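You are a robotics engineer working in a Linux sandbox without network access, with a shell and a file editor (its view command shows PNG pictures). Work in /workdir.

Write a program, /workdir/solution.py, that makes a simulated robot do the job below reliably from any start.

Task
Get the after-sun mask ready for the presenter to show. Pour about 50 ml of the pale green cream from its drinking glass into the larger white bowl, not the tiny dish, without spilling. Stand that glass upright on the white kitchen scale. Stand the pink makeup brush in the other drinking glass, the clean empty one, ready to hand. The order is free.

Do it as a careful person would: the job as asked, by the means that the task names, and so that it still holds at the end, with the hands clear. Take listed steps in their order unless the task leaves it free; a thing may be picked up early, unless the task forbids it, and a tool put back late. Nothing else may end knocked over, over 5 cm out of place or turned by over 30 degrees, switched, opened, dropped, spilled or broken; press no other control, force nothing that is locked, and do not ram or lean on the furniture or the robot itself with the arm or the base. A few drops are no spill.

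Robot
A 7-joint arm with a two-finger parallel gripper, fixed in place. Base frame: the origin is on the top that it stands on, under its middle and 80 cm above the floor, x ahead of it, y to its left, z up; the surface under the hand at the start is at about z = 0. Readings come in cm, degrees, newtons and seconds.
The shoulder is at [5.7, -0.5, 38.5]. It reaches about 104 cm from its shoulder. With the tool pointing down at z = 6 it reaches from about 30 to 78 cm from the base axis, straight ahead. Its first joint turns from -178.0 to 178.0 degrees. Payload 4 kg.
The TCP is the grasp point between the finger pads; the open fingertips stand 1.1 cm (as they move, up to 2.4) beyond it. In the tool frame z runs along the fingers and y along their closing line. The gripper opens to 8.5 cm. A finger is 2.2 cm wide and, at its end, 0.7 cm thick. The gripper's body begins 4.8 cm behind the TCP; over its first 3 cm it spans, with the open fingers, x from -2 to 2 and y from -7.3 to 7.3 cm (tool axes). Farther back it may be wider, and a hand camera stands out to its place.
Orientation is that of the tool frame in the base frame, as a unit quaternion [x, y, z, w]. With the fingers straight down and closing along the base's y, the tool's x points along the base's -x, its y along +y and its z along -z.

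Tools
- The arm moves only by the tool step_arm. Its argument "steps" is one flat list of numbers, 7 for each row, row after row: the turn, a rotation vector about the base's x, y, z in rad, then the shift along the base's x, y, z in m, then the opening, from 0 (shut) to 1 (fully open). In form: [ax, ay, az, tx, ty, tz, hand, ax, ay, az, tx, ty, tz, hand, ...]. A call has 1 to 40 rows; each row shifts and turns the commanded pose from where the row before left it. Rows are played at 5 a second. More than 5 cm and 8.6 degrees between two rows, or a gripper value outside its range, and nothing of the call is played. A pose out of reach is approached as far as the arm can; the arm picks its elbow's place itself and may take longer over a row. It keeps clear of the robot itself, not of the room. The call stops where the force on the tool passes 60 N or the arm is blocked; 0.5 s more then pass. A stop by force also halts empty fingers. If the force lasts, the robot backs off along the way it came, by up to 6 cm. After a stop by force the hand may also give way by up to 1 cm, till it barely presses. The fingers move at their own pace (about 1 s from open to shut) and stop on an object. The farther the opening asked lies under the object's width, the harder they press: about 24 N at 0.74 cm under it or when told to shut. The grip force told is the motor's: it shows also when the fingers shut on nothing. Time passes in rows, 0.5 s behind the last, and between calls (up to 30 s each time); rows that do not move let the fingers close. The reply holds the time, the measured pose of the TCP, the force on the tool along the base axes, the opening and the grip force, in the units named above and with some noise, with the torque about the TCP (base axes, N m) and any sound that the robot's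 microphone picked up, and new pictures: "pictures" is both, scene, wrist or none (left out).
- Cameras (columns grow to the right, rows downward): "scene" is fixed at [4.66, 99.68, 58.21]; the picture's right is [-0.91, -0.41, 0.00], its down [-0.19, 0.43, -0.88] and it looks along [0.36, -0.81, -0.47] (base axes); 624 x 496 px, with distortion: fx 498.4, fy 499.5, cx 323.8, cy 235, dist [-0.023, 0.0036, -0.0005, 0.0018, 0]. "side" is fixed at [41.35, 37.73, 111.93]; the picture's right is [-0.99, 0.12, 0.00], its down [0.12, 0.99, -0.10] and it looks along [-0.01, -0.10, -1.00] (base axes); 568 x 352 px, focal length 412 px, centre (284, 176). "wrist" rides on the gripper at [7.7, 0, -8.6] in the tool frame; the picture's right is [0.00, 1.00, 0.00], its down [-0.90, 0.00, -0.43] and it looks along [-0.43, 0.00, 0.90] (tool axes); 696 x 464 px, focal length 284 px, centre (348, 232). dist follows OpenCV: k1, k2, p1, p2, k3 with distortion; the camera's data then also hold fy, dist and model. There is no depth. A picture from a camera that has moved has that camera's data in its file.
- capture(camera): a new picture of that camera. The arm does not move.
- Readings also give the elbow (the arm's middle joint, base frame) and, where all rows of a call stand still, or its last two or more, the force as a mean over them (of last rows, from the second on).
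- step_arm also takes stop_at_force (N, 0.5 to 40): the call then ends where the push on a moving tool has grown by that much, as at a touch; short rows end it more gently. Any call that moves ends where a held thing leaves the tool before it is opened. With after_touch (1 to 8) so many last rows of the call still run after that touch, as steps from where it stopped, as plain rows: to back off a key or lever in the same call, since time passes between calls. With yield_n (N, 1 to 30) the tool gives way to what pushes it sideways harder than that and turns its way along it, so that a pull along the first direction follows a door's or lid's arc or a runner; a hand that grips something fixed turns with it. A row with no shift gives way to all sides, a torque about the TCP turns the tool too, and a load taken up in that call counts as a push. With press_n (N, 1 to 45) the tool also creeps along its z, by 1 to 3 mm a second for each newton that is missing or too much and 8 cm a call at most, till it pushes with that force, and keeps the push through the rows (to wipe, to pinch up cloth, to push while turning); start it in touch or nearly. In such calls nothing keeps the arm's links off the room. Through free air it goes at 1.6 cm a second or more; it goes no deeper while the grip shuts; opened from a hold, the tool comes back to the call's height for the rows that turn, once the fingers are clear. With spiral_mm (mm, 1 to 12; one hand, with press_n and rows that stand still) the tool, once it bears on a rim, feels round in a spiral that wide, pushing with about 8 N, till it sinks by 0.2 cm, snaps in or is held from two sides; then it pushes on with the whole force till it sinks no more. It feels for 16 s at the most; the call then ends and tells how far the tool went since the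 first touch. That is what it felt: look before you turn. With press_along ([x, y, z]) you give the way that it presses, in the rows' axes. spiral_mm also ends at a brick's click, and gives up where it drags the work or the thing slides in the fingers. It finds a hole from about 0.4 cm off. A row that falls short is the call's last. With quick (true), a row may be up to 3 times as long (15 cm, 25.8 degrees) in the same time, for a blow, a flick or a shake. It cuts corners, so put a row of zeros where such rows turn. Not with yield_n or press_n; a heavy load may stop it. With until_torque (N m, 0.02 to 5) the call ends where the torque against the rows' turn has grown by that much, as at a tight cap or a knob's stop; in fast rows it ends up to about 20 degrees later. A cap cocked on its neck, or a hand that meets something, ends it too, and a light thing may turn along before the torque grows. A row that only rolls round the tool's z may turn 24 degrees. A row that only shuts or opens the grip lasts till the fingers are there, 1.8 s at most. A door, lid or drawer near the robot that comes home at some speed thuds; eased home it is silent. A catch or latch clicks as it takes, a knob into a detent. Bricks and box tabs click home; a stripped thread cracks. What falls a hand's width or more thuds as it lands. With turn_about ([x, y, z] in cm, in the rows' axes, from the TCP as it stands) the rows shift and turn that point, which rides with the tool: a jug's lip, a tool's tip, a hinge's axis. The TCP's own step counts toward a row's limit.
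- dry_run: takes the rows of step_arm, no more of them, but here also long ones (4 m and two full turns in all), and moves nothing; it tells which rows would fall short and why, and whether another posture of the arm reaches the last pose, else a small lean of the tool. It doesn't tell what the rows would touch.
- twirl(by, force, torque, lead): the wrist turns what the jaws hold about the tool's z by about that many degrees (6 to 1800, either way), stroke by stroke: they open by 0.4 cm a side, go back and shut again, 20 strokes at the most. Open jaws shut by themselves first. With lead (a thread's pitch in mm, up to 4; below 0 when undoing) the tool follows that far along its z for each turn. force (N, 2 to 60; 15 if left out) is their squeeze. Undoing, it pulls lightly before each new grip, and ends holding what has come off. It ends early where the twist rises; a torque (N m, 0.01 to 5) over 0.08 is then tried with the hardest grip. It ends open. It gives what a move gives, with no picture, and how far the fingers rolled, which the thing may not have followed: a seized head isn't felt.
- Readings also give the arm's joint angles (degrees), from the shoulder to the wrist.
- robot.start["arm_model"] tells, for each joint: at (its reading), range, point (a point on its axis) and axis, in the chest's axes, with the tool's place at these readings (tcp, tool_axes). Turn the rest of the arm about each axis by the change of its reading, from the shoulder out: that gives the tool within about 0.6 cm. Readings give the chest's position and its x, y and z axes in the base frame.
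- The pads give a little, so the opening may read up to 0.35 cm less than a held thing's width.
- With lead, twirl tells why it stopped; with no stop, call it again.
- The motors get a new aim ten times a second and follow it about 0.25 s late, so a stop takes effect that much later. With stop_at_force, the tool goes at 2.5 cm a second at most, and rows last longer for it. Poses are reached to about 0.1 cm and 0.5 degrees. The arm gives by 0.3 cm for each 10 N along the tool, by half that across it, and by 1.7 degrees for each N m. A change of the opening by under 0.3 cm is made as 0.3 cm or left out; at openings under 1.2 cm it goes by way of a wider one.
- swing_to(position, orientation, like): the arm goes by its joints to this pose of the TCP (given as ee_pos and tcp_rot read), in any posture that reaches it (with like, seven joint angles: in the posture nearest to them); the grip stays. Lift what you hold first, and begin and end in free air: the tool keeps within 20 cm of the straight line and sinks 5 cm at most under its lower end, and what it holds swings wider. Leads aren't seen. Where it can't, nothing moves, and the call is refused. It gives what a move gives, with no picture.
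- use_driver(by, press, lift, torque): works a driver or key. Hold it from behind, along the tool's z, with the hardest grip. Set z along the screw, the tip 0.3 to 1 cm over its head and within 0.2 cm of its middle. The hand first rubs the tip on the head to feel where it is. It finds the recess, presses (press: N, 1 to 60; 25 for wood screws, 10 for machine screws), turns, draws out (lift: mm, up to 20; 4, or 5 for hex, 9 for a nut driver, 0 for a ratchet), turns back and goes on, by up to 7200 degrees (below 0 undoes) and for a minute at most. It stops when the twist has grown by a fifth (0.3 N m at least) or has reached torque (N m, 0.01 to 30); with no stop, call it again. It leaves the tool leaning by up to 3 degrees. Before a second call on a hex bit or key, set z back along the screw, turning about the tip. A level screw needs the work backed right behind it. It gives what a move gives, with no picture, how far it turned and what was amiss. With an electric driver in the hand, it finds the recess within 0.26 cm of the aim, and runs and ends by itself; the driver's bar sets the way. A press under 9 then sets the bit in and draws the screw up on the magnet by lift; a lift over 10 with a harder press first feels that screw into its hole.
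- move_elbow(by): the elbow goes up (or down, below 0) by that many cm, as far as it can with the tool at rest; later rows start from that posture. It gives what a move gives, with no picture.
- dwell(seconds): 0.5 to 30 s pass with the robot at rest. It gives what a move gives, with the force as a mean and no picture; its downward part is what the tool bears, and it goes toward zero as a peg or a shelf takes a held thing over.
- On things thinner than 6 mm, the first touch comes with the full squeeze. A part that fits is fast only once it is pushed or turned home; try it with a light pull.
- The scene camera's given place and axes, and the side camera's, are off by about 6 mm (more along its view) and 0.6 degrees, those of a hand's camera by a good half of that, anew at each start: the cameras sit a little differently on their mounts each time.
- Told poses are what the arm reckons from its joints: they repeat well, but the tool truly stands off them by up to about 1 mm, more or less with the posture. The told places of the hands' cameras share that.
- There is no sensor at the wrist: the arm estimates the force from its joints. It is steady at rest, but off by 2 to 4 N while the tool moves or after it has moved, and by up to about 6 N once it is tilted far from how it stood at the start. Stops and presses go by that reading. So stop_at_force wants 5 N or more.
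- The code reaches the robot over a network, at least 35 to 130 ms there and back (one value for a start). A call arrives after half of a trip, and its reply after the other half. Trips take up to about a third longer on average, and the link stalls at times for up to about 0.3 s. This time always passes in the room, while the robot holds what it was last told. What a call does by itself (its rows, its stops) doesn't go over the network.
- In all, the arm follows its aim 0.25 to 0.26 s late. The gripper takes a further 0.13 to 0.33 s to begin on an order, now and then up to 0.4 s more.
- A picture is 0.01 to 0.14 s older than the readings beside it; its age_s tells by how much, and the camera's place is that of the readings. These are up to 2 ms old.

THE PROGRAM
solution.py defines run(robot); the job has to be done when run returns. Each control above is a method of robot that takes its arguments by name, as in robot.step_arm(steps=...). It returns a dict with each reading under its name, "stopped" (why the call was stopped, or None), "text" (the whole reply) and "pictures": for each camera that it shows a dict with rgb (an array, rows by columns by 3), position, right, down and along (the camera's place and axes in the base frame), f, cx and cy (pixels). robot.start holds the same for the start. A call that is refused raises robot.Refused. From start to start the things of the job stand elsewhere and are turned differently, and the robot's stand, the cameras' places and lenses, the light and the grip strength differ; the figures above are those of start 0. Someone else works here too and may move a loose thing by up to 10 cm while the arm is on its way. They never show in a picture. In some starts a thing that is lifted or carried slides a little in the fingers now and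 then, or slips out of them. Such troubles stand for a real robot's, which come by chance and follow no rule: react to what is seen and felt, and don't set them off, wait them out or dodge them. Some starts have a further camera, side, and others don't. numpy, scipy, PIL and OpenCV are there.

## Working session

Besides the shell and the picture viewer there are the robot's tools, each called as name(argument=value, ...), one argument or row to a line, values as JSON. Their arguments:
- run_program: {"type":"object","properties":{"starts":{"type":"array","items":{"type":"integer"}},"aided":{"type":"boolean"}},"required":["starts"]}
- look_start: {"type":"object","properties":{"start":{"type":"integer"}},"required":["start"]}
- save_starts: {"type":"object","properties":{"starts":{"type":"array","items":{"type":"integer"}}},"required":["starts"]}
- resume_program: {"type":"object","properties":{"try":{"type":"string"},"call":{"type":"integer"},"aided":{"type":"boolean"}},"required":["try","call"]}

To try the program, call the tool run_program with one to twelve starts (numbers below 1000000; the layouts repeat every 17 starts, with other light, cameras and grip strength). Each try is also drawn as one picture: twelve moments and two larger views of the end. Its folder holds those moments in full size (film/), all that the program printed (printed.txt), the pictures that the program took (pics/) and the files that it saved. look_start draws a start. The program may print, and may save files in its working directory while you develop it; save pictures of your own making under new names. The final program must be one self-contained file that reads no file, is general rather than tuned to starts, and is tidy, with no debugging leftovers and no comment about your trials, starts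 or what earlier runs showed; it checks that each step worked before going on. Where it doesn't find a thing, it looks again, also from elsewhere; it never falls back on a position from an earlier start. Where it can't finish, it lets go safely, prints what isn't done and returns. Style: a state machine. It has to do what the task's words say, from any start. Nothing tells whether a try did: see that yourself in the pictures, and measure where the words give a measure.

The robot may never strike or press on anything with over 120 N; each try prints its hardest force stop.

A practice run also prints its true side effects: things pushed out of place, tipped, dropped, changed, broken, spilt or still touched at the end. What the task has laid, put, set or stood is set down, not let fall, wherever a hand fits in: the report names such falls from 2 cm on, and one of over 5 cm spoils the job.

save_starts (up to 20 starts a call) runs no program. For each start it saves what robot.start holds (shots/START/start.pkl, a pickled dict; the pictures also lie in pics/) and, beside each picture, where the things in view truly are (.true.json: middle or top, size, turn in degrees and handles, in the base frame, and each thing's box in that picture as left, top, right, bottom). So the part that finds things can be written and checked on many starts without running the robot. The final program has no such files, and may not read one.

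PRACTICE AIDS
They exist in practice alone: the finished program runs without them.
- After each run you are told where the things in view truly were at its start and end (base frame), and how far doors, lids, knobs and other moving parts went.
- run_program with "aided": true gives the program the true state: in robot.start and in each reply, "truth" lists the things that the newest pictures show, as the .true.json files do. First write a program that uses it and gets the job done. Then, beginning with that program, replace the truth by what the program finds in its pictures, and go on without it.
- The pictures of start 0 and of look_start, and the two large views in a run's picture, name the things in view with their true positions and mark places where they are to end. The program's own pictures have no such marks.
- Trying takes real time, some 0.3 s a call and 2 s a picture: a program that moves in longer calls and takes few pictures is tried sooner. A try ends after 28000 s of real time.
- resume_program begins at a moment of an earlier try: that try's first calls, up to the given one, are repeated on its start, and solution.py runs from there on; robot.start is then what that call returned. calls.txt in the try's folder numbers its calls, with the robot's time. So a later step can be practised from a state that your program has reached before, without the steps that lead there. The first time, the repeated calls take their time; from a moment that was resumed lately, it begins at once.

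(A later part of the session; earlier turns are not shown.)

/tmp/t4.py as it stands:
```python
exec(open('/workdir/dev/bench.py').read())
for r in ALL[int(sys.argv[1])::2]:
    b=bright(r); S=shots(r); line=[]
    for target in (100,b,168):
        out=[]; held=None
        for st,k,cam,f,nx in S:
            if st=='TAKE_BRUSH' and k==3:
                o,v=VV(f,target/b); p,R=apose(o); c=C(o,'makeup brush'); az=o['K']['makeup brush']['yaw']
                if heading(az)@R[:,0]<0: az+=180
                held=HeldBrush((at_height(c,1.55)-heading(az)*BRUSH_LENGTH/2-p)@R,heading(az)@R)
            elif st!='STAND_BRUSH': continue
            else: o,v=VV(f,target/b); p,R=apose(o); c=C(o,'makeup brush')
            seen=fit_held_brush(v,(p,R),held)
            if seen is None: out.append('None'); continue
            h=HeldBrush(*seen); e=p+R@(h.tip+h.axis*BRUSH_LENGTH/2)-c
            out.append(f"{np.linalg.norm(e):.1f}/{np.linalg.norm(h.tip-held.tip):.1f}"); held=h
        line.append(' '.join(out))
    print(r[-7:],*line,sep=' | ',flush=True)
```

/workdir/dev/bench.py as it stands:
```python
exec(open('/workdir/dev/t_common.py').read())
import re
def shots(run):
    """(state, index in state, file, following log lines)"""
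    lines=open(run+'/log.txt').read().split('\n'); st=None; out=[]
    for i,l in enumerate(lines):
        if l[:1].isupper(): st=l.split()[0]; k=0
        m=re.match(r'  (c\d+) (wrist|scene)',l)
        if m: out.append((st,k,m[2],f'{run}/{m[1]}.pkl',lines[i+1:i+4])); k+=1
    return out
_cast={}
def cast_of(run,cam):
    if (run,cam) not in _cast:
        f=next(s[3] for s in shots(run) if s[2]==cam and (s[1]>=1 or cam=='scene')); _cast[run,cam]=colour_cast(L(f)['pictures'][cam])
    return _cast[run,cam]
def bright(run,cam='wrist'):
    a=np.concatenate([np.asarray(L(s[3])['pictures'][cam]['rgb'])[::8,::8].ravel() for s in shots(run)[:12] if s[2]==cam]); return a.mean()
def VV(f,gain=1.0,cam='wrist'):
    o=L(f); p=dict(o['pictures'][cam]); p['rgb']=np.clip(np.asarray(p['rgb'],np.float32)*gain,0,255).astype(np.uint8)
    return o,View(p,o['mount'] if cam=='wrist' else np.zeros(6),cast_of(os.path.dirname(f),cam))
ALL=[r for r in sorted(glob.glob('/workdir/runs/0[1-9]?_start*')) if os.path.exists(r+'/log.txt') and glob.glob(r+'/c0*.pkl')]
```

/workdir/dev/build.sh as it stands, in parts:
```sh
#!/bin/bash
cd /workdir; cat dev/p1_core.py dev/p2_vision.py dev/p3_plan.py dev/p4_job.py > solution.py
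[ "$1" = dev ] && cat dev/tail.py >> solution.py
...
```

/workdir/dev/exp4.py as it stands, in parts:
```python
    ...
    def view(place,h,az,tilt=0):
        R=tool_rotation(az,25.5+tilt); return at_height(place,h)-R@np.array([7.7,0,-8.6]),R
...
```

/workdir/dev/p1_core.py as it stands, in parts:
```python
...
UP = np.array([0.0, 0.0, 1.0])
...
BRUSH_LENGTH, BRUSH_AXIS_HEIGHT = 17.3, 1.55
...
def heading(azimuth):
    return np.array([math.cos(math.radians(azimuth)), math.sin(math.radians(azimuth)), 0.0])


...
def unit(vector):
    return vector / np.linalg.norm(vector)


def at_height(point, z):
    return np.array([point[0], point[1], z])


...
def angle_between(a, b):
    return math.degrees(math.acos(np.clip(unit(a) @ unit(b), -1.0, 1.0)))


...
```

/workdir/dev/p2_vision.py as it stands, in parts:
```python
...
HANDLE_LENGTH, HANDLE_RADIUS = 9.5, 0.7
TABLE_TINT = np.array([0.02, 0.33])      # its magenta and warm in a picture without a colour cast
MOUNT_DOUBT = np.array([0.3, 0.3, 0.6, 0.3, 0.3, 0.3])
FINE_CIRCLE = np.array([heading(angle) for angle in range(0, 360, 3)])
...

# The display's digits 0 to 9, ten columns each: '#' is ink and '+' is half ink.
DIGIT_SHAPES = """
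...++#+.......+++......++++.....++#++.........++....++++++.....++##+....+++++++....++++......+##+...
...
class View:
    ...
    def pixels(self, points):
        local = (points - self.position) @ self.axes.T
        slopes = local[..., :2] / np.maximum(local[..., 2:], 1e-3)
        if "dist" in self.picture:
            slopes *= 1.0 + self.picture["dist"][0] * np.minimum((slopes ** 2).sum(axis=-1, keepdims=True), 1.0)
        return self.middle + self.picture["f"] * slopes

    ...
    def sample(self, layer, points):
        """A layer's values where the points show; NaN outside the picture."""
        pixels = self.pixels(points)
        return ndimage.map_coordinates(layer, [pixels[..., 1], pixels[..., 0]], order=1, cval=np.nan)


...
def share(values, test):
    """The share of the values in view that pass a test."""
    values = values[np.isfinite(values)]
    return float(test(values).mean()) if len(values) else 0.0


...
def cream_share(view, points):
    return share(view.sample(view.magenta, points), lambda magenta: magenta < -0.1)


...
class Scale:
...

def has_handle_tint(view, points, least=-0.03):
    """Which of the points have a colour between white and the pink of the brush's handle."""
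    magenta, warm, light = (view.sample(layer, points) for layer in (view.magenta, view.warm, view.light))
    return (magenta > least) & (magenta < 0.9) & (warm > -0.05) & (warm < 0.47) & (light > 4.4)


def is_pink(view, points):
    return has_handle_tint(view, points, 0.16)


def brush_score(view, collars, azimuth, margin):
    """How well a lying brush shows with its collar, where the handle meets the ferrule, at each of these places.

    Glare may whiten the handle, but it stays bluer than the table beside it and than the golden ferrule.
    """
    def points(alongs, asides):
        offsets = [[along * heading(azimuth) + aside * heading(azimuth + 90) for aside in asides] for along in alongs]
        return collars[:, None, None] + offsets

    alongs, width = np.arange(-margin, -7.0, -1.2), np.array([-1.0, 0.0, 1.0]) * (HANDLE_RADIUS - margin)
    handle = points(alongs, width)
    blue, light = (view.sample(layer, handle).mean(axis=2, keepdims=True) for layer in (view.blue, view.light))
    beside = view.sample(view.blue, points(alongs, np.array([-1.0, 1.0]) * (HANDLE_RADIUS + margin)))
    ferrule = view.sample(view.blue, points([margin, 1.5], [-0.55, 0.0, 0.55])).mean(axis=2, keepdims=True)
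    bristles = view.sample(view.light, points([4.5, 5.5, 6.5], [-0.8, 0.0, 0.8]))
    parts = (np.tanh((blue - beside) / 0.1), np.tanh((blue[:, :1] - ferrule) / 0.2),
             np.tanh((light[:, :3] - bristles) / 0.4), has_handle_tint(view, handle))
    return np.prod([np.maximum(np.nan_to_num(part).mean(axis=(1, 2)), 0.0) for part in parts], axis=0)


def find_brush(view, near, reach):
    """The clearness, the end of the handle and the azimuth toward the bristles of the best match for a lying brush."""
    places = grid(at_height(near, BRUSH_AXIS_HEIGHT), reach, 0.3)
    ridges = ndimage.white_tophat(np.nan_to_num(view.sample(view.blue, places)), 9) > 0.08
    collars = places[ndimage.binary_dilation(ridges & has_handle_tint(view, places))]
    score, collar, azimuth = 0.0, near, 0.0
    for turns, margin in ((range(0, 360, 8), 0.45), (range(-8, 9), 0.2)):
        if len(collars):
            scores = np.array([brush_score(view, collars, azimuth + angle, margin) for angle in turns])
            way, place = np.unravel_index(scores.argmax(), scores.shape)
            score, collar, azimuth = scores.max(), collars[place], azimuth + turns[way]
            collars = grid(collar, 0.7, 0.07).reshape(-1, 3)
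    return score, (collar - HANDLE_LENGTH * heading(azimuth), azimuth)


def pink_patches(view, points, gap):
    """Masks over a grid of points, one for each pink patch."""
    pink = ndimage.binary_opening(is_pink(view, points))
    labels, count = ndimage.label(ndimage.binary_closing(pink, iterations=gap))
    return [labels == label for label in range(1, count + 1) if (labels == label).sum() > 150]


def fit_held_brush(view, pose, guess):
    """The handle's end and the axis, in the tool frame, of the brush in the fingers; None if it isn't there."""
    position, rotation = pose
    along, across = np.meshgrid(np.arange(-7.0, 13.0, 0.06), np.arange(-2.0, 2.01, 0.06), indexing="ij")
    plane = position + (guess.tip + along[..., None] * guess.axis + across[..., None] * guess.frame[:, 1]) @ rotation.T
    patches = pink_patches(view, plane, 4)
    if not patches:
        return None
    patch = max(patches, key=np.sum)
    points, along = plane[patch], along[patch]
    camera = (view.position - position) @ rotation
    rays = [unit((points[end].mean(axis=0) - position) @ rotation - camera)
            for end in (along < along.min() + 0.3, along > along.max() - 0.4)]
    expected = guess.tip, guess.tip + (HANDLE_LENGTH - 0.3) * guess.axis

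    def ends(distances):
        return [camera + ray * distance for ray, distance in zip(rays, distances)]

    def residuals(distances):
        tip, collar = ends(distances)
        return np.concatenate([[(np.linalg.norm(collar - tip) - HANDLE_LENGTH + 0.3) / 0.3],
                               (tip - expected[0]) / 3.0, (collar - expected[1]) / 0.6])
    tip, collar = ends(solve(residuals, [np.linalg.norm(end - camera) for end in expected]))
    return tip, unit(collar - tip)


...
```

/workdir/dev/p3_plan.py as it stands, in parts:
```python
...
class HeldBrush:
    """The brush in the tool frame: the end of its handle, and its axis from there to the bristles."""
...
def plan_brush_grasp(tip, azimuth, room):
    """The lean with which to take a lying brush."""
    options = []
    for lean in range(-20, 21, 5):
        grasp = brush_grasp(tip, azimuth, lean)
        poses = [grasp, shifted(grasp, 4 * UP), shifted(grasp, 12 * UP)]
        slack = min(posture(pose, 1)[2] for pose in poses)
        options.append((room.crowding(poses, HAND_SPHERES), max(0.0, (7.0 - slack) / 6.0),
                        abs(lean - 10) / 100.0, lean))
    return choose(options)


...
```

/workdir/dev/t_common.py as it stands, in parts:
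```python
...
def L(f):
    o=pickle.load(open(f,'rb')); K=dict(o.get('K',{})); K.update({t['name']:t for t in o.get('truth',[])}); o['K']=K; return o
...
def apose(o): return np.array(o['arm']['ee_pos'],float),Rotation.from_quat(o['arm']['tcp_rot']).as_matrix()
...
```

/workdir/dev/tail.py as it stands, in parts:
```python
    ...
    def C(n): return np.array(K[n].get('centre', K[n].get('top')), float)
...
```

View /tmp/m.png

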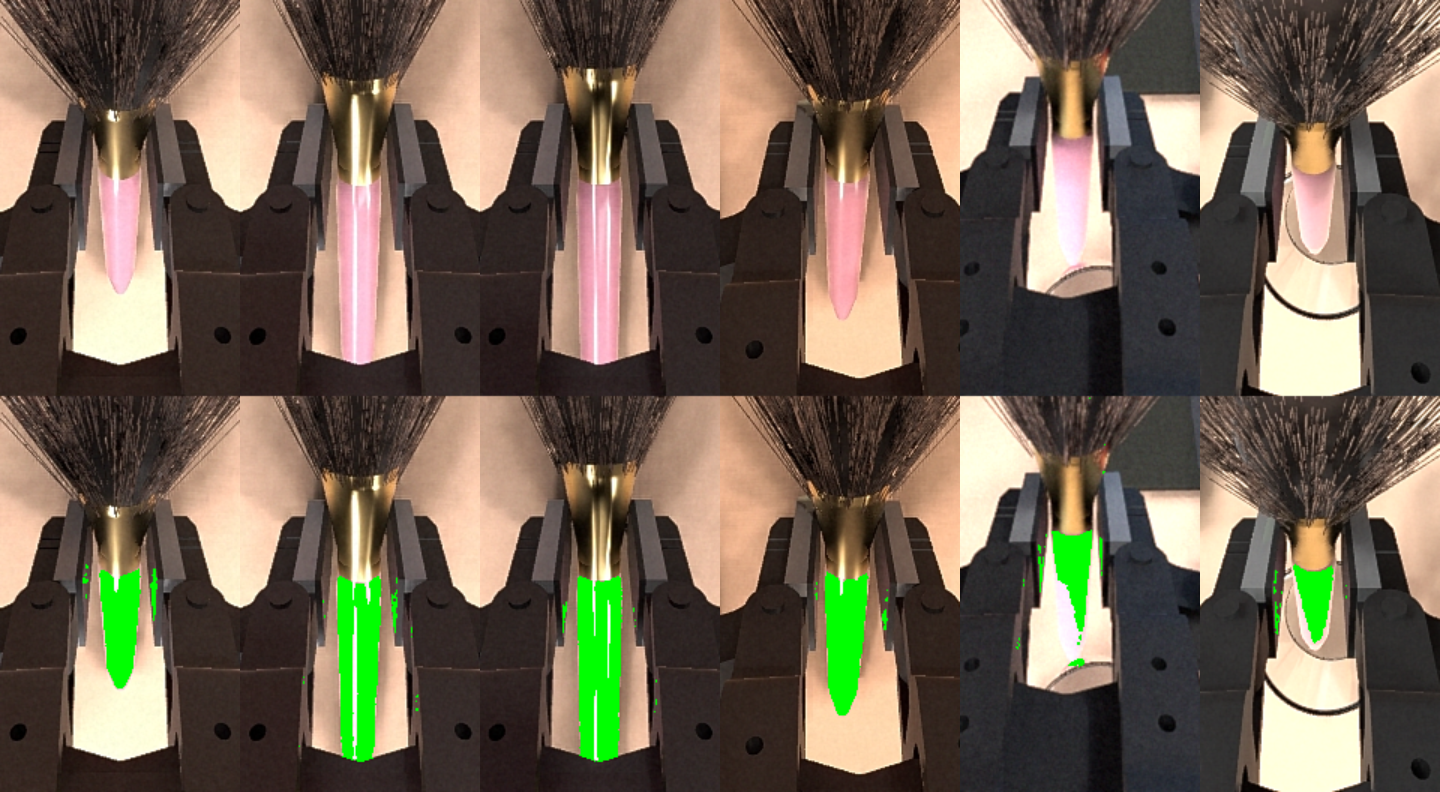

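```bash
cd /workdir; cat > /tmp/t6.py <<'E'
exec(open('/workdir/dev/bench.py').read())
r='/workdir/runs/013_start0'
for st,k,cam,f,nx in shots(r):
    if 'BRUSH' in st:
        o=L(f); t=[t for t in o['truth'] if t['name']=='makeup brush']; p,R=apose(o)
        print(f[-8:-4],st[:4],k,p,o['arm']['gripper_width'],o['arm']['grip_force'],o['arm']['contact_force'],[(x['centre'],x['yaw'],x['tilt'],x['foot_top_z']) for x in t])
for r in ALL:
    for st,k,cam,f,nx in shots(r):
        if st=='TAKE_BRUSH' and k==3:
            o=L(f); t=o['K']['makeup brush']; p,R=apose(o); c=C(o,'makeup brush')
            print(r[-8:],'lean %.0f'%angle_between(R[:,2],-UP),'z',p[2],'w',o['arm']['gripper_width'],o['arm']['grip_force'],'c',(c-p)@R,t['tilt'],t['foot_top_z'])
E
python3 /tmp/t6.py
```

```text
c086 FIND 0 [43.89 37.18 28.95] 8.53 0.1 [-2.6, 0.5, -1.2] [([49.4, 41.4, 1.6], -45.0, 0, [0.0, 3.1])]
c090 TAKE 0 [51.16 39.47 24.85] 3.48 0.2 [-2.6, 0.3, -0.8] [([49.4, 41.4, 1.6], -45.0, 0, [0.0, 3.1])]
c095 FIND 0 [44.07 36.84 28.98] 3.48 0.2 [-2.6, 0.6, -1.0] [([49.4, 41.4, 1.6], -45.0, 0, [0.0, 3.1])]
c099 TAKE 0 [51.25 39.42 24.93] 3.48 0.1 [-1.3, 0.1, -1.5] [([49.4, 41.4, 1.6], -45.0, 0, [0.0, 3.1])]
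c101 TAKE 1 [51.21 39.66 10.97] 3.48 0.2 [-0.8, -0.8, -1.8] [([50.8, 37.2, 1.6], -48.0, 0, [0.0, 3.1])]
c107 FIND 0 [43.95 36.91 29.  ] 3.48 0.0 [-3.5, 0.8, -2.3] [([51.1, 36.2, 1.6], -48.0, 0, [0.0, 3.1])]
c111 TAKE 0 [52.88 34.15 24.96] 3.48 0.1 [-1.4, -0.2, -1.2] [([51.1, 36.2, 1.6], -48.0, 0, [0.0, 3.1])]
c113 TAKE 1 [52.56 34.43 10.97] 3.48 0.0 [-1.6, -0.4, 0.1] [([51.1, 36.2, 1.6], -48.0, 0, [0.0, 3.1])]
c115 TAKE 2 [52.69 34.47  6.4 ] 3.48 0.0 [-0.5, -0.7, -1.3] [([51.1, 36.2, 1.6], -48.0, 0, [0.0, 3.1])]
c118 TAKE 3 [52.62 34.44  2.89] 1.88 23.4 [-1.1, -0.2, -0.8] [([51.0, 36.2, 1.6], -48.0, 1, [0.0, 3.2])]
c124 FIND 0 [45.99 32.98 29.02] 3.48 0.0 [-3.1, 0.5, -1.6] [([54.0, 33.2, 1.6], -49.0, 18, [-0.4, 3.5])]
c128 TAKE 0 [55.4  31.56 24.91] 3.48 0.1 [-1.5, 0.4, -0.1] [([54.0, 33.2, 1.6], -49.0, 18, [-0.4, 3.5])]
c130 TAKE 1 [55.13 31.55 11.  ] 3.48 0.1 [-1.1, 0.7, 0.2] [([54.0, 33.2, 1.6], -49.0, 18, [-0.4, 3.5])]
c132 TAKE 2 [55.22 31.77  6.36] 3.48 0.1 [-1.8, 0.3, 0.5] [([54.0, 33.2, 1.6], -49.0, 18, [-0.4, 3.5])]
c135 TAKE 3 [55.18 31.73  2.91] 1.93 24.2 [-2.2, 0.4, 0.0] [([54.0, 33.2, 1.6], -49.0, 18, [-0.4, 3.6])]
c142 FIND 0 [48.42 30.1  28.98] 3.48 0.0 [-2.0, 0.6, -0.8] [([55.4, 31.4, 1.6], -48.0, 18, [-0.4, 3.5])]
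c146 TAKE 0 [56.68 29.95 24.96] 3.48 0.1 [-2.9, 2.1, 0.7] [([55.4, 31.4, 1.6], -48.0, 18, [-0.4, 3.5])]
c148 TAKE 1 [56.37 29.9  10.94] 3.48 0.0 [-1.1, 1.2, -0.2] [([55.4, 31.4, 1.6], -48.0, 18, [-0.4, 3.5])]
c154 FIND 0 [49.75 28.31 29.04] 3.48 0.0 [-3.1, 0.8, -1.1] [([55.4, 31.4, 1.6], -48.0, 18, [-0.4, 3.5])]
c158 TAKE 0 [56.67 29.9  24.88] 3.48 0.0 [0.0, 2.8, -0.6] [([55.4, 31.4, 1.6], -48.0, 18, [-0.4, 3.5])]
c160 TAKE 1 [56.63 29.93 10.88] 3.48 0.0 [-1.0, 1.9, 0.7] [([55.4, 31.4, 1.6], -48.0, 18, [-0.4, 3.5])]
c166 FIND 0 [49.79 28.24 28.96] 3.48 0.0 [-2.3, 1.2, -1.4] [([55.4, 31.4, 1.6], -48.0, 18, [-0.4, 3.5])]
c170 TAKE 0 [56.54 29.96 24.98] 3.48 0.1 [-1.2, 0.3, 0.9] [([55.4, 31.4, 1.6], -48.0, 18, [-0.4, 3.5])]
c172 TAKE 1 [56.53 29.98 10.98] 3.48 0.0 [-0.3, 0.7, 1.4] [([55.4, 31.4, 1.6], -48.0, 18, [-0.4, 3.5])]
c178 FIND 0 [49.73 28.37 29.  ] 3.48 0.0 [-2.5, -0.1, -1.1] [([55.4, 31.4, 1.6], -48.0, 18, [-0.4, 3.5])]
c182 TAKE 0 [56.55 29.88 24.94] 3.48 0.1 [-1.7, 1.3, 0.2] [([55.4, 31.4, 1.6], -48.0, 18, [-0.4, 3.5])]
c184 TAKE 1 [56.58 30.22 10.96] 3.48 0.1 [-1.2, 0.0, 0.4] [([55.4, 31.4, 1.6], -48.0, 18, [-0.4, 3.5])]
c190 FIND 0 [49.73 28.3  28.96] 3.48 0.1 [-0.9, 1.4, -2.2] [([55.4, 31.4, 1.6], -48.0, 18, [-0.4, 3.5])]
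c194 TAKE 0 [56.67 29.96 25.05] 3.48 0.0 [-1.1, 0.7, 1.0] [([55.4, 31.4, 1.6], -48.0, 18, [-0.4, 3.5])]
c196 TAKE 1 [56.37 29.92 10.77] 3.48 0.0 [-1.1, 0.1, 0.4] [([55.4, 31.4, 1.6], -48.0, 18, [-0.4, 3.5])]
c198 TAKE 2 [56.5  30.11  6.44] 3.48 0.1 [-1.1, 0.7, 0.3] [([55.4, 31.4, 1.6], -48.0, 18, [-0.4, 3.5])]
c201 TAKE 3 [56.41 30.09  2.96] 1.93 24.0 [-0.5, 1.2, 0.2] [([55.4, 31.4, 1.6], -48.0, 18, [-0.4, 3.5])]
c207 FIND 0 [49.64 28.47 28.99] 3.52 0.1 [-2.8, 1.2, -0.8] [([55.4, 31.4, 1.6], -48.0, 18, [-0.4, 3.5])]
c211 TAKE 0 [56.57 29.82 24.93] 3.52 0.1 [0.2, 0.7, -0.4] [([55.4, 31.4, 1.6], -48.0, 18, [-0.4, 3.5])]
c213 TAKE 1 [56.61 30.18 10.98] 3.52 0.0 [-0.4, 1.1, 0.7] [([55.4, 31.4, 1.6], -48.0, 18, [-0.4, 3.5])]
1_start9 lean 10 z 2.95 w 1.88 29.9 c [-2.15  0.08  1.74] 2 [-0.1, 3.2]
_start10 lean 20 z 2.94 w 1.85 44.8 c [-1.85  0.03  2.08] 2 [-0.1, 3.2]
_start11 lean 10 z 2.88 w 1.84 32.1 c [-2.02  0.06  1.66] 0 [0.0, 3.1]
_start12 lean 5 z 2.85 w 1.83 23.1 c [-2.04  0.11  1.43] 2 [0.0, 3.2]
_start13 lean 10 z 2.88 w 1.89 20.8 c [-2.03  0.05  1.66] 2 [0.0, 3.2]
_start14 lean 10 z 2.91 w 1.87 41.1 c [-2.17 -0.14  1.72] 2 [-0.1, 3.2]
_start15 lean 0 z 2.77 w 1.89 44.8 c [-2.24 -0.06  1.17] 0 [0.0, 3.1]
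_start16 lean 10 z 2.84 w 1.88 32.7 c [-2.13  0.06  1.63] 0 [0.0, 3.1]
_start18 lean 10 z 2.96 w 1.88 45.2 c [-2.07  0.05  1.74] 2 [-0.1, 3.2]
_start19 lean 5 z 2.91 w 1.89 40.5 c [-2.1  -0.03  1.14] 1 [0.0, 3.2]
_start20 lean 10 z 2.96 w 1.85 42.7 c [-1.89  0.06  1.72] 6 [-0.2, 3.3]
_start21 lean 10 z 2.86 w 1.87 39.0 c [-2.06 -0.04  1.64] 2 [0.0, 3.2]
_start34 lean 10 z 2.89 w 1.84 29.7 c [-1.99 -0.01  1.65] 0 [0.0, 3.1]
3_start0 lean 10 z 2.89 w 1.88 23.4 c [-2.12  0.06  1.69] 1 [0.0, 3.2]
3_start0 lean 10 z 2.91 w 1.93 24.2 c [-2.08 -0.14  0.95] 18 [-0.4, 3.6]
3_start0 lean 20 z 2.96 w 1.93 24.0 c [-2.01 -0.15  0.72] 18 [-0.4, 3.5]
3_start1 lean 10 z 2.89 w 1.84 23.8 c [-1.96  0.02  1.65] 6 [-0.1, 3.3]
3_start2 lean 10 z 2.91 w 1.83 38.4 c [-2.    0.09  1.7 ] 2 [-0.1, 3.2]
3_start3 lean 10 z 2.96 w 1.87 44.2 c [-1.94  0.01  1.73] 5 [-0.1, 3.3]
3_start5 lean 10 z 2.95 w 1.82 41.7 c [-1.97  0.06  1.71] 2 [0.0, 3.2]
3_start6 lean 10 z 2.92 w 1.84 21.1 c [-1.88 -0.05  1.67] 2 [-0.1, 3.2]
```

```bash
cd /workdir; python3 - <<'E'
p='dev/p2_vision.py'; s=open(p).read()
old=s[s.index('def pink_patches'):s.index('    def ends(distances):')]
new='''def fit_held_brush(view, pose, guess):
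    """The handle's end and the axis, in the tool frame, of the brush in the fingers; None if it isn't there."""
    position, rotation = pose
    along, across = np.meshgrid(np.arange(-7.0, 13.0, 0.06), np.arange(-0.8, 0.81, 0.06), indexing="ij")
    local = guess.tip + along[..., None] * guess.axis + across[..., None] * guess.frame[:, 1]
    plane = position + local @ rotation.T
    pink = ndimage.binary_opening(has_handle_tint(view, plane, 0.12))
    stretches, _ = ndimage.label(ndimage.binary_closing(pink.any(axis=1), iterations=6))
    lengths = np.bincount(stretches, pink.any(axis=1))
    lengths[0] = 0
    if lengths.max() < 60:
        return None
    handle = pink & (stretches == lengths.argmax())[:, None]
    first, last = along[handle].min(), along[handle].max()
    tip, collar = (local[handle & end].mean(axis=0) for end in (along < first + 0.3, along > last - 0.4))
    is_cut_off = share(view.sample(view.light, plane[abs(along - first + 0.8) < 0.3]), lambda light: light > 4.5) < 0.3
    if is_cut_off and first > 0.0:
        tip = guess.tip
    camera = (view.position - position) @ rotation
    rays = [unit(end - camera) for end in (tip, collar)]
    expected = guess.tip, guess.tip + (HANDLE_LENGTH - 0.3) * guess.axis

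'''
s=s.replace(old,new)
s=s.replace("(warm > -0.05) & (warm < 0.47)","(warm > -0.15) & (warm < 0.47)")
s=s.replace('''def is_pink(view, points):
    return has_handle_tint(view, points, 0.16)


''','')
s=s.replace('''def has_handle_tint(view, points, least=-0.03):
    """Which of the points have a colour between white and the pink of the brush's handle."""''','''def is_pink(view, points, least):
    """Which of the points have the colour of the brush's handle, with at least that much magenta left in it."""''')
s=s.replace("has_handle_tint(view, plane, 0.12)","is_pink(view, plane, PALE_PINK)").replace("has_handle_tint(view, handle)","is_pink(view, handle, WHITE)").replace("has_handle_tint(view, places)","is_pink(view, places, WHITE)")
s=s.replace("MOUNT_DOUBT =","CREAM, WHITE, PALE_PINK = -0.1, -0.03, 0.12     # bounds on magenta\nMOUNT_DOUBT =",1).replace("lambda magenta: magenta < -0.1)","lambda magenta: magenta < CREAM)")
open(p,'w').write(s)
p='dev/p3_plan.py'; s=open(p).read()
s=s.replace("abs(lean - 10) / 100.0, lean))","((lean - 10) / 35.0) ** 2, lean))")
open(p,'w').write(s)
E
(python3 /tmp/t4.py 0 > /tmp/o0 & python3 /tmp/t4.py 1 > /tmp/o1; wait); cat /tmp/o0 /tmp/o1
```

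```text
_start9 | 0.2/0.1 0.2/0.9 0.3/0.1 | 0.2/0.1 0.2/0.9 0.4/0.1 | 0.3/0.8 0.2/0.4 0.3/0.2
start11 | 0.1/0.0 0.5/0.9 0.5/0.1 | 0.1/0.6 0.5/0.2 0.5/0.1 | 0.1/0.6 0.5/0.6 0.5/0.1
start13 | 1.0/0.9 0.5/0.6 0.6/0.1 | 1.8/1.7 0.7/1.2 0.6/0.1 | 1.9/1.7 0.7/1.4 0.6/0.1
start15 | 0.2/0.1 0.6/0.1 0.7/0.1 | 0.2/0.2 0.5/0.0 0.5/0.0 | 0.2/0.2 0.5/0.1 0.5/0.0
start18 | 0.3/0.8 0.5/0.1 0.5/0.0 | 0.7/0.8 0.5/0.4 0.5/0.0 | 1.8/1.6 0.6/1.1 0.7/0.0
start20 | 0.2/0.7 0.4/0.1 0.5/0.1 0.5/0.0 | 0.1/0.7 0.2/0.1 0.4/0.1 0.5/0.0 | 0.1/0.7 0.2/0.1 0.2/0.1 0.2/0.0
start34 | 0.1/0.8 0.8/0.1 0.7/0.0 | 0.1/0.8 0.7/0.1 0.7/0.1 | 0.1/0.9 0.5/0.3 0.5/0.0
_start1 | 0.2/0.8 0.4/0.1 0.4/0.1 0.4/0.0 | 2.0/1.8 0.7/1.4 0.7/0.1 0.7/0.0 | 2.8/2.8 1.3/2.0 1.4/0.2 1.3/0.0
_start3 | 0.1/0.7 0.2/0.1 0.3/0.0 0.3/0.0 | 0.2/0.7 0.1/0.1 0.3/0.0 0.4/0.0 | 0.2/0.7 0.1/0.5 0.1/0.5 0.1/0.1
_start6 | 0.2/0.7 0.2/0.3 0.7/0.5 0.7/0.1 0.7/0.1 0.7/0.0 | 0.1/0.7 0.3/0.3 0.6/0.5 0.7/0.1 0.7/0.1 0.6/0.0 | 0.1/0.8 0.3/1.9 0.6/0.5 0.7/1.4 0.6/0.6 0.6/0.6
start10 | 0.1/0.8 0.1/0.1 0.8/0.0 0.7/0.1 | 0.1/0.8 0.1/0.1 0.8/0.1 0.7/0.0 | 0.1/0.8 0.1/0.6 0.7/0.4 0.7/0.9
start12 | 0.2/0.9 0.4/0.1 0.4/0.1 | 0.2/0.9 0.4/0.1 0.3/0.1 | 0.2/1.2 0.3/0.4 0.4/0.4
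start14 | 0.3/0.9 0.4/0.1 0.5/0.0 | 0.3/0.9 0.4/0.1 0.5/0.0 | 0.3/0.9 0.3/0.4 0.4/0.4
start16 | 0.2/0.8 0.4/0.1 0.3/0.1 | 0.2/0.8 0.1/0.0 0.1/0.1 | 0.2/0.8 0.1/0.1 0.1/0.5
start19 | 0.2/0.1 0.4/0.3 0.4/0.1 | 0.2/0.1 0.5/0.1 0.4/0.1 | 0.2/0.1 0.4/0.1 0.3/0.0
start21 | 0.3/0.8 0.4/0.1 0.3/0.1 | 0.1/0.8 0.2/0.1 0.3/0.1 | 0.1/0.8 0.3/0.3 0.3/0.1
_start0 | 0.2/1.0 0.2/0.2 0.2/0.2 | 0.2/1.0 0.2/0.2 0.2/0.2 | 0.2/1.1 0.2/0.1 0.2/0.2
_start2 | 0.2/0.8 0.5/0.1 0.6/0.0 0.5/0.1 0.9/0.1 0.9/0.1 | 0.2/0.8 0.4/0.1 0.5/0.0 0.4/0.1 0.8/0.1 0.8/0.1 | 0.2/0.9 0.4/0.1 0.5/0.1 0.5/0.1 0.8/0.1 0.8/0.0
_start5 | 0.1/0.8 0.4/0.0 0.4/0.1 0.4/0.1 | 0.1/0.7 0.3/0.0 0.5/0.1 0.3/0.1 | 0.1/0.8 0.2/0.0 0.3/0.1 0.4/0.0
```

```bash
cd /workdir; cat > /tmp/t7.py <<'E'
exec(open('/workdir/dev/bench.py').read())
tiles=[]
for r in ('011_start9','012_start13','013_start1','012_start15','012_start19'):
    r='/workdir/runs/'+r
    f=[s[3] for s in shots(r) if (s[0]=='TAKE_BRUSH' and s[1]==3)][0]
    o,v=VV(f,1); p,R=apose(o); c=C(o,'makeup brush'); az=o['K']['makeup brush']['yaw']
    if heading(az)@R[:,0]<0: az+=180
    g=HeldBrush((at_height(c,1.55)-heading(az)*BRUSH_LENGTH/2-p)@R,heading(az)@R)
    along, across = np.meshgrid(np.arange(-7.0, 13.0, 0.03), np.arange(-1.5, 1.5, 0.03), indexing="ij")
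    plane=p+(g.tip+along[...,None]*g.axis+across[...,None]*g.frame[:,1])@R.T
    rgb=np.asarray(v.picture['rgb'],np.float32)
    im=np.nan_to_num(np.dstack([v.sample(rgb[...,k],plane) for k in range(3)])).astype(np.uint8)
    m=im.copy(); m[is_pink(v,plane,0.12)]=(0,255,0); m[is_pink(v,plane,0.2)]=(0,128,255)
    im[abs(along)<0.02]=(255,0,0); im[abs(along-9.5)<0.02]=(255,0,0)
    tiles+=[im,m]
cv2.imwrite('/tmp/m.png',np.hstack(tiles)[...,::-1])
E
python3 /tmp/t7.py
```

```text
(no output)
```

View /tmp/m.png

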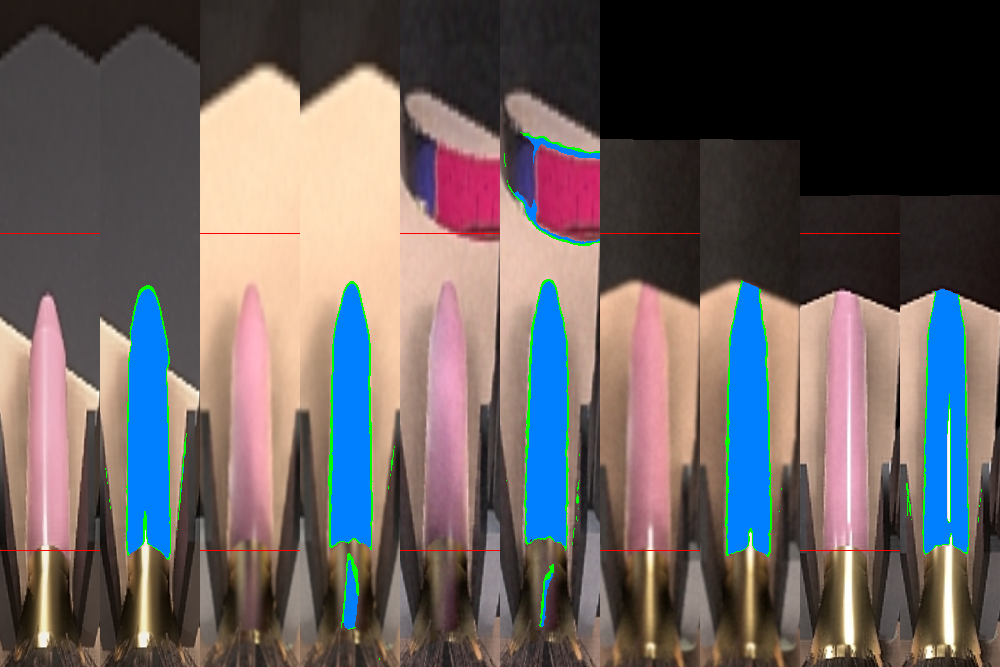

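```bash
cd /workdir; python3 - <<'E'
p='dev/p2_vision.py'; s=open(p).read()
old=s[s.index('    stretches, _ = ndimage.label(ndimage.binary_closing(pink.any'):s.index('    camera = (view.position - position) @ rotation\n    rays = [unit(end')]
new='''    stretches, _ = ndimage.label(pink.any(axis=1))
    handle = pink & (stretches == np.bincount(stretches, pink.sum(axis=1)).argmax())[:, None]
    broad = handle & (handle.sum(axis=1, keepdims=True) > 12)
    if broad.any(axis=1).sum() < 25:
        return None
    tip = local[handle & (along < along[handle].min() + 0.3)].mean(axis=0)
    collar = local[broad & (along > along[broad].max() - 0.4)].mean(axis=0)
    print('   DBG', ((view.pixels(position + rotation @ tip) - view.middle) / view.picture["f"]).round(3), end='')
    is_cut_off = (view.pixels(position + rotation @ tip) - view.middle)[1] > PALM_SLOPE * view.picture["f"]
    if is_cut_off and (tip - guess.tip) @ guess.axis > 0.0:
        tip = guess.tip
'''
s=s.replace(old,new)
s=s.replace("\n# The display's digits","PALM_SLOPE = 0.7    # below this, the palm hides a held brush\n\n# The display's digits",1)
open(p,'w').write(s)
E
sed -i 's/for target in (100,b,168)/for target in (b,)/' /tmp/t4.py; python3 /tmp/t4.py 0; python3 /tmp/t4.py 1;  sed -i 's/for target in (b,)/for target in (100,b,168)/' /tmp/t4.py; sed -i "/DBG/d" dev/p2_vision.py;  python3 /tmp/t4.py 0; python3 /tmp/t4.py 1
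```

```text
   DBG [-0.03  0.57]   DBG [-0.03  0.57]   DBG [-0.03  0.57]_start9 | 0.1/0.8 0.2/0.1 0.2/0.0
   DBG [0.   0.58]   DBG [-0.    0.58]   DBG [-0.    0.58]start11 | 0.1/0.7 0.3/0.2 0.2/0.1
   DBG [-0.02  0.55]   DBG [-0.02  0.55]   DBG [-0.02  0.55]start13 | 0.0/0.8 0.1/0.1 0.2/0.1
   DBG [0.   0.66]   DBG [0.01 0.66]   DBG [0.01 0.65]start15 | 0.2/1.0 0.5/0.1 0.5/0.1
   DBG [-0.    0.56]   DBG [-0.    0.56]   DBG [0.   0.56]start18 | 0.1/0.8 0.4/0.1 0.3/0.0
   DBG [-0.02  0.59]   DBG [-0.02  0.59]   DBG [-0.02  0.59]   DBG [-0.02  0.59]start20 | 0.1/0.7 0.2/0.1 0.2/0.1 0.1/0.0
   DBG [0.01 0.56]   DBG [0.01 0.56]   DBG [0.01 0.56]start34 | 0.1/0.8 0.3/0.1 0.3/0.0
   DBG [0.   0.54]   DBG [0.   0.54]   DBG [0.   0.55]   DBG [0.   0.55]_start1 | 0.2/0.8 0.3/0.1 0.3/0.1 0.2/0.0
   DBG [-0.01  0.53]   DBG [-0.01  0.52]   DBG [-0.01  0.53]   DBG [-0.01  0.53]_start3 | 0.2/0.7 0.2/0.2 0.2/0.0 0.2/0.0
   DBG [-0.03  0.51]   DBG [-0.03  0.53]   DBG [-0.02  0.5 ]   DBG [-0.02  0.5 ]   DBG [-0.01  0.5 ]   DBG [-0.02  0.5 ]_start6 | 0.2/0.7 0.2/0.3 0.6/0.5 0.7/0.1 0.7/0.1 0.7/0.0
   DBG [-0.01  0.48]   DBG [-0.01  0.48]   DBG [-0.01  0.47]   DBG [-0.01  0.47]start10 | 0.1/0.8 0.3/0.1 0.8/0.1 0.7/0.0
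   DBG [0.   0.63]   DBG [0.   0.64]   DBG [0.01 0.63]start12 | 0.1/0.9 0.1/0.1 0.1/0.1
   DBG [-0.03  0.55]   DBG [-0.03  0.56]   DBG [-0.03  0.56]start14 | 0.2/0.9 0.2/0.1 0.2/0.0
   DBG [-0.01  0.6 ]   DBG [-0.01  0.59]   DBG [-0.01  0.59]start16 | 0.1/0.8 0.2/0.1 0.2/0.1
   DBG [-0.    0.69]   DBG [-0.    0.69]   DBG [0.   0.69]start19 | 0.2/1.2 0.3/0.2 0.2/0.1
   DBG [-0.01  0.57]   DBG [-0.01  0.58]   DBG [-0.01  0.58]start21 | 0.2/0.8 0.2/0.1 0.2/0.1
   DBG [-0.    0.57]   DBG [-0.01  0.73]   DBG [-0.    0.73]_start0 | 0.1/1.0 0.1/0.0 0.2/0.1
   DBG [0.01 0.55]   DBG [0.   0.54]   DBG [0.   0.54]   DBG [0.   0.54]   DBG [0.01 0.53]   DBG [0.01 0.53]_start2 | 0.1/0.8 0.3/0.1 0.6/0.1 0.4/0.1 0.8/0.1 0.9/0.1
   DBG [-0.01  0.58]   DBG [-0.    0.58]   DBG [-0.    0.58]   DBG [-0.    0.58]_start5 | 0.1/0.8 0.2/0.1 0.2/0.0 0.3/0.1
_start9 | 0.1/0.9 0.2/0.1 0.2/0.0 | 0.1/0.8 0.2/0.1 0.2/0.0 | 0.1/0.8 0.2/0.4 0.2/0.2
start11 | 0.1/0.7 0.4/0.3 0.3/0.1 | 0.1/0.7 0.3/0.2 0.2/0.1 | 0.1/0.7 0.3/0.7 0.2/0.1
start13 | 0.1/0.8 0.2/0.1 0.2/0.1 | 0.0/0.8 0.1/0.1 0.2/0.1 | 0.1/0.9 0.1/0.5 0.1/0.1
start15 | 0.1/1.0 0.6/0.1 0.6/0.1 | 0.2/1.0 0.5/0.1 0.5/0.1 | 0.2/0.9 0.5/0.4 0.5/0.1
start18 | 0.3/0.9 0.5/0.1 0.4/0.0 | 0.1/0.8 0.4/0.1 0.3/0.0 | 0.1/0.8 0.3/0.2 0.3/0.0
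start20 | 0.2/0.7 0.4/0.0 0.4/0.1 0.2/0.0 | 0.1/0.7 0.2/0.1 0.2/0.1 0.1/0.0 | 0.1/0.7 0.2/0.1 0.1/0.1 0.1/0.0
start34 | 0.1/0.8 0.3/0.1 0.3/0.0 | 0.1/0.8 0.3/0.1 0.3/0.0 | 0.1/0.9 0.3/0.4 0.3/0.0
_start1 | 0.2/0.8 0.3/0.0 0.4/0.1 0.3/0.0 | 0.2/0.8 0.3/0.1 0.3/0.1 0.2/0.0 | 0.2/0.9 0.3/0.6 0.2/0.1 0.2/0.0
_start3 | 0.2/0.7 0.2/0.1 0.2/0.0 0.2/0.0 | 0.2/0.7 0.2/0.2 0.2/0.0 0.2/0.0 | 0.2/0.7 0.2/0.6 0.2/0.5 0.2/0.3
_start6 | 0.4/0.8 0.3/0.4 0.7/0.6 0.7/0.1 0.7/0.1 0.7/0.0 | 0.2/0.7 0.2/0.3 0.6/0.5 0.7/0.1 0.7/0.1 0.7/0.0 | 0.2/0.8 0.3/1.9 0.6/0.5 0.6/1.4 0.6/0.8 0.6/0.8
start10 | 0.1/0.8 0.3/0.1 0.9/0.1 0.8/0.1 | 0.1/0.8 0.3/0.1 0.8/0.1 0.7/0.0 | 0.1/0.8 0.3/0.6 0.7/0.5 0.7/1.0
start12 | 0.1/0.9 0.1/0.1 0.1/0.1 | 0.1/0.9 0.1/0.1 0.1/0.1 | 0.1/1.3 0.1/0.3 0.2/0.4
start14 | 0.2/0.9 0.1/0.0 0.1/0.0 | 0.2/0.9 0.2/0.1 0.2/0.0 | 0.2/1.0 0.3/0.5 0.2/0.4
start16 | 0.1/0.8 0.2/0.1 0.1/0.1 | 0.1/0.8 0.2/0.1 0.2/0.1 | 0.1/0.8 0.2/0.2 0.2/0.3
start19 | 0.2/1.2 0.4/0.3 0.3/0.1 | 0.2/1.2 0.3/0.2 0.2/0.1 | 0.2/1.2 0.2/0.2 0.1/0.1
start21 | 0.2/0.8 0.3/0.1 0.3/0.1 | 0.2/0.8 0.2/0.1 0.2/0.1 | 0.2/0.8 0.1/0.3 0.2/0.1
_start0 | 0.1/1.0 0.1/0.0 0.2/0.1 | 0.1/1.0 0.1/0.0 0.2/0.1 | 0.1/1.5 0.1/0.0 0.2/0.1
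_start2 | 0.1/0.8 0.4/0.1 0.6/0.1 0.5/0.1 0.9/0.1 0.9/0.1 | 0.1/0.8 0.3/0.1 0.6/0.1 0.4/0.1 0.8/0.1 0.9/0.1 | 0.1/0.9 0.3/0.1 0.6/0.1 0.4/0.1 0.8/0.1 0.8/0.0
_start5 | 0.2/0.8 0.4/0.1 0.3/0.1 0.4/0.1 | 0.1/0.8 0.2/0.1 0.2/0.0 0.3/0.1 | 0.1/0.8 0.2/0.1 0.2/0.3 0.3/0.3
```

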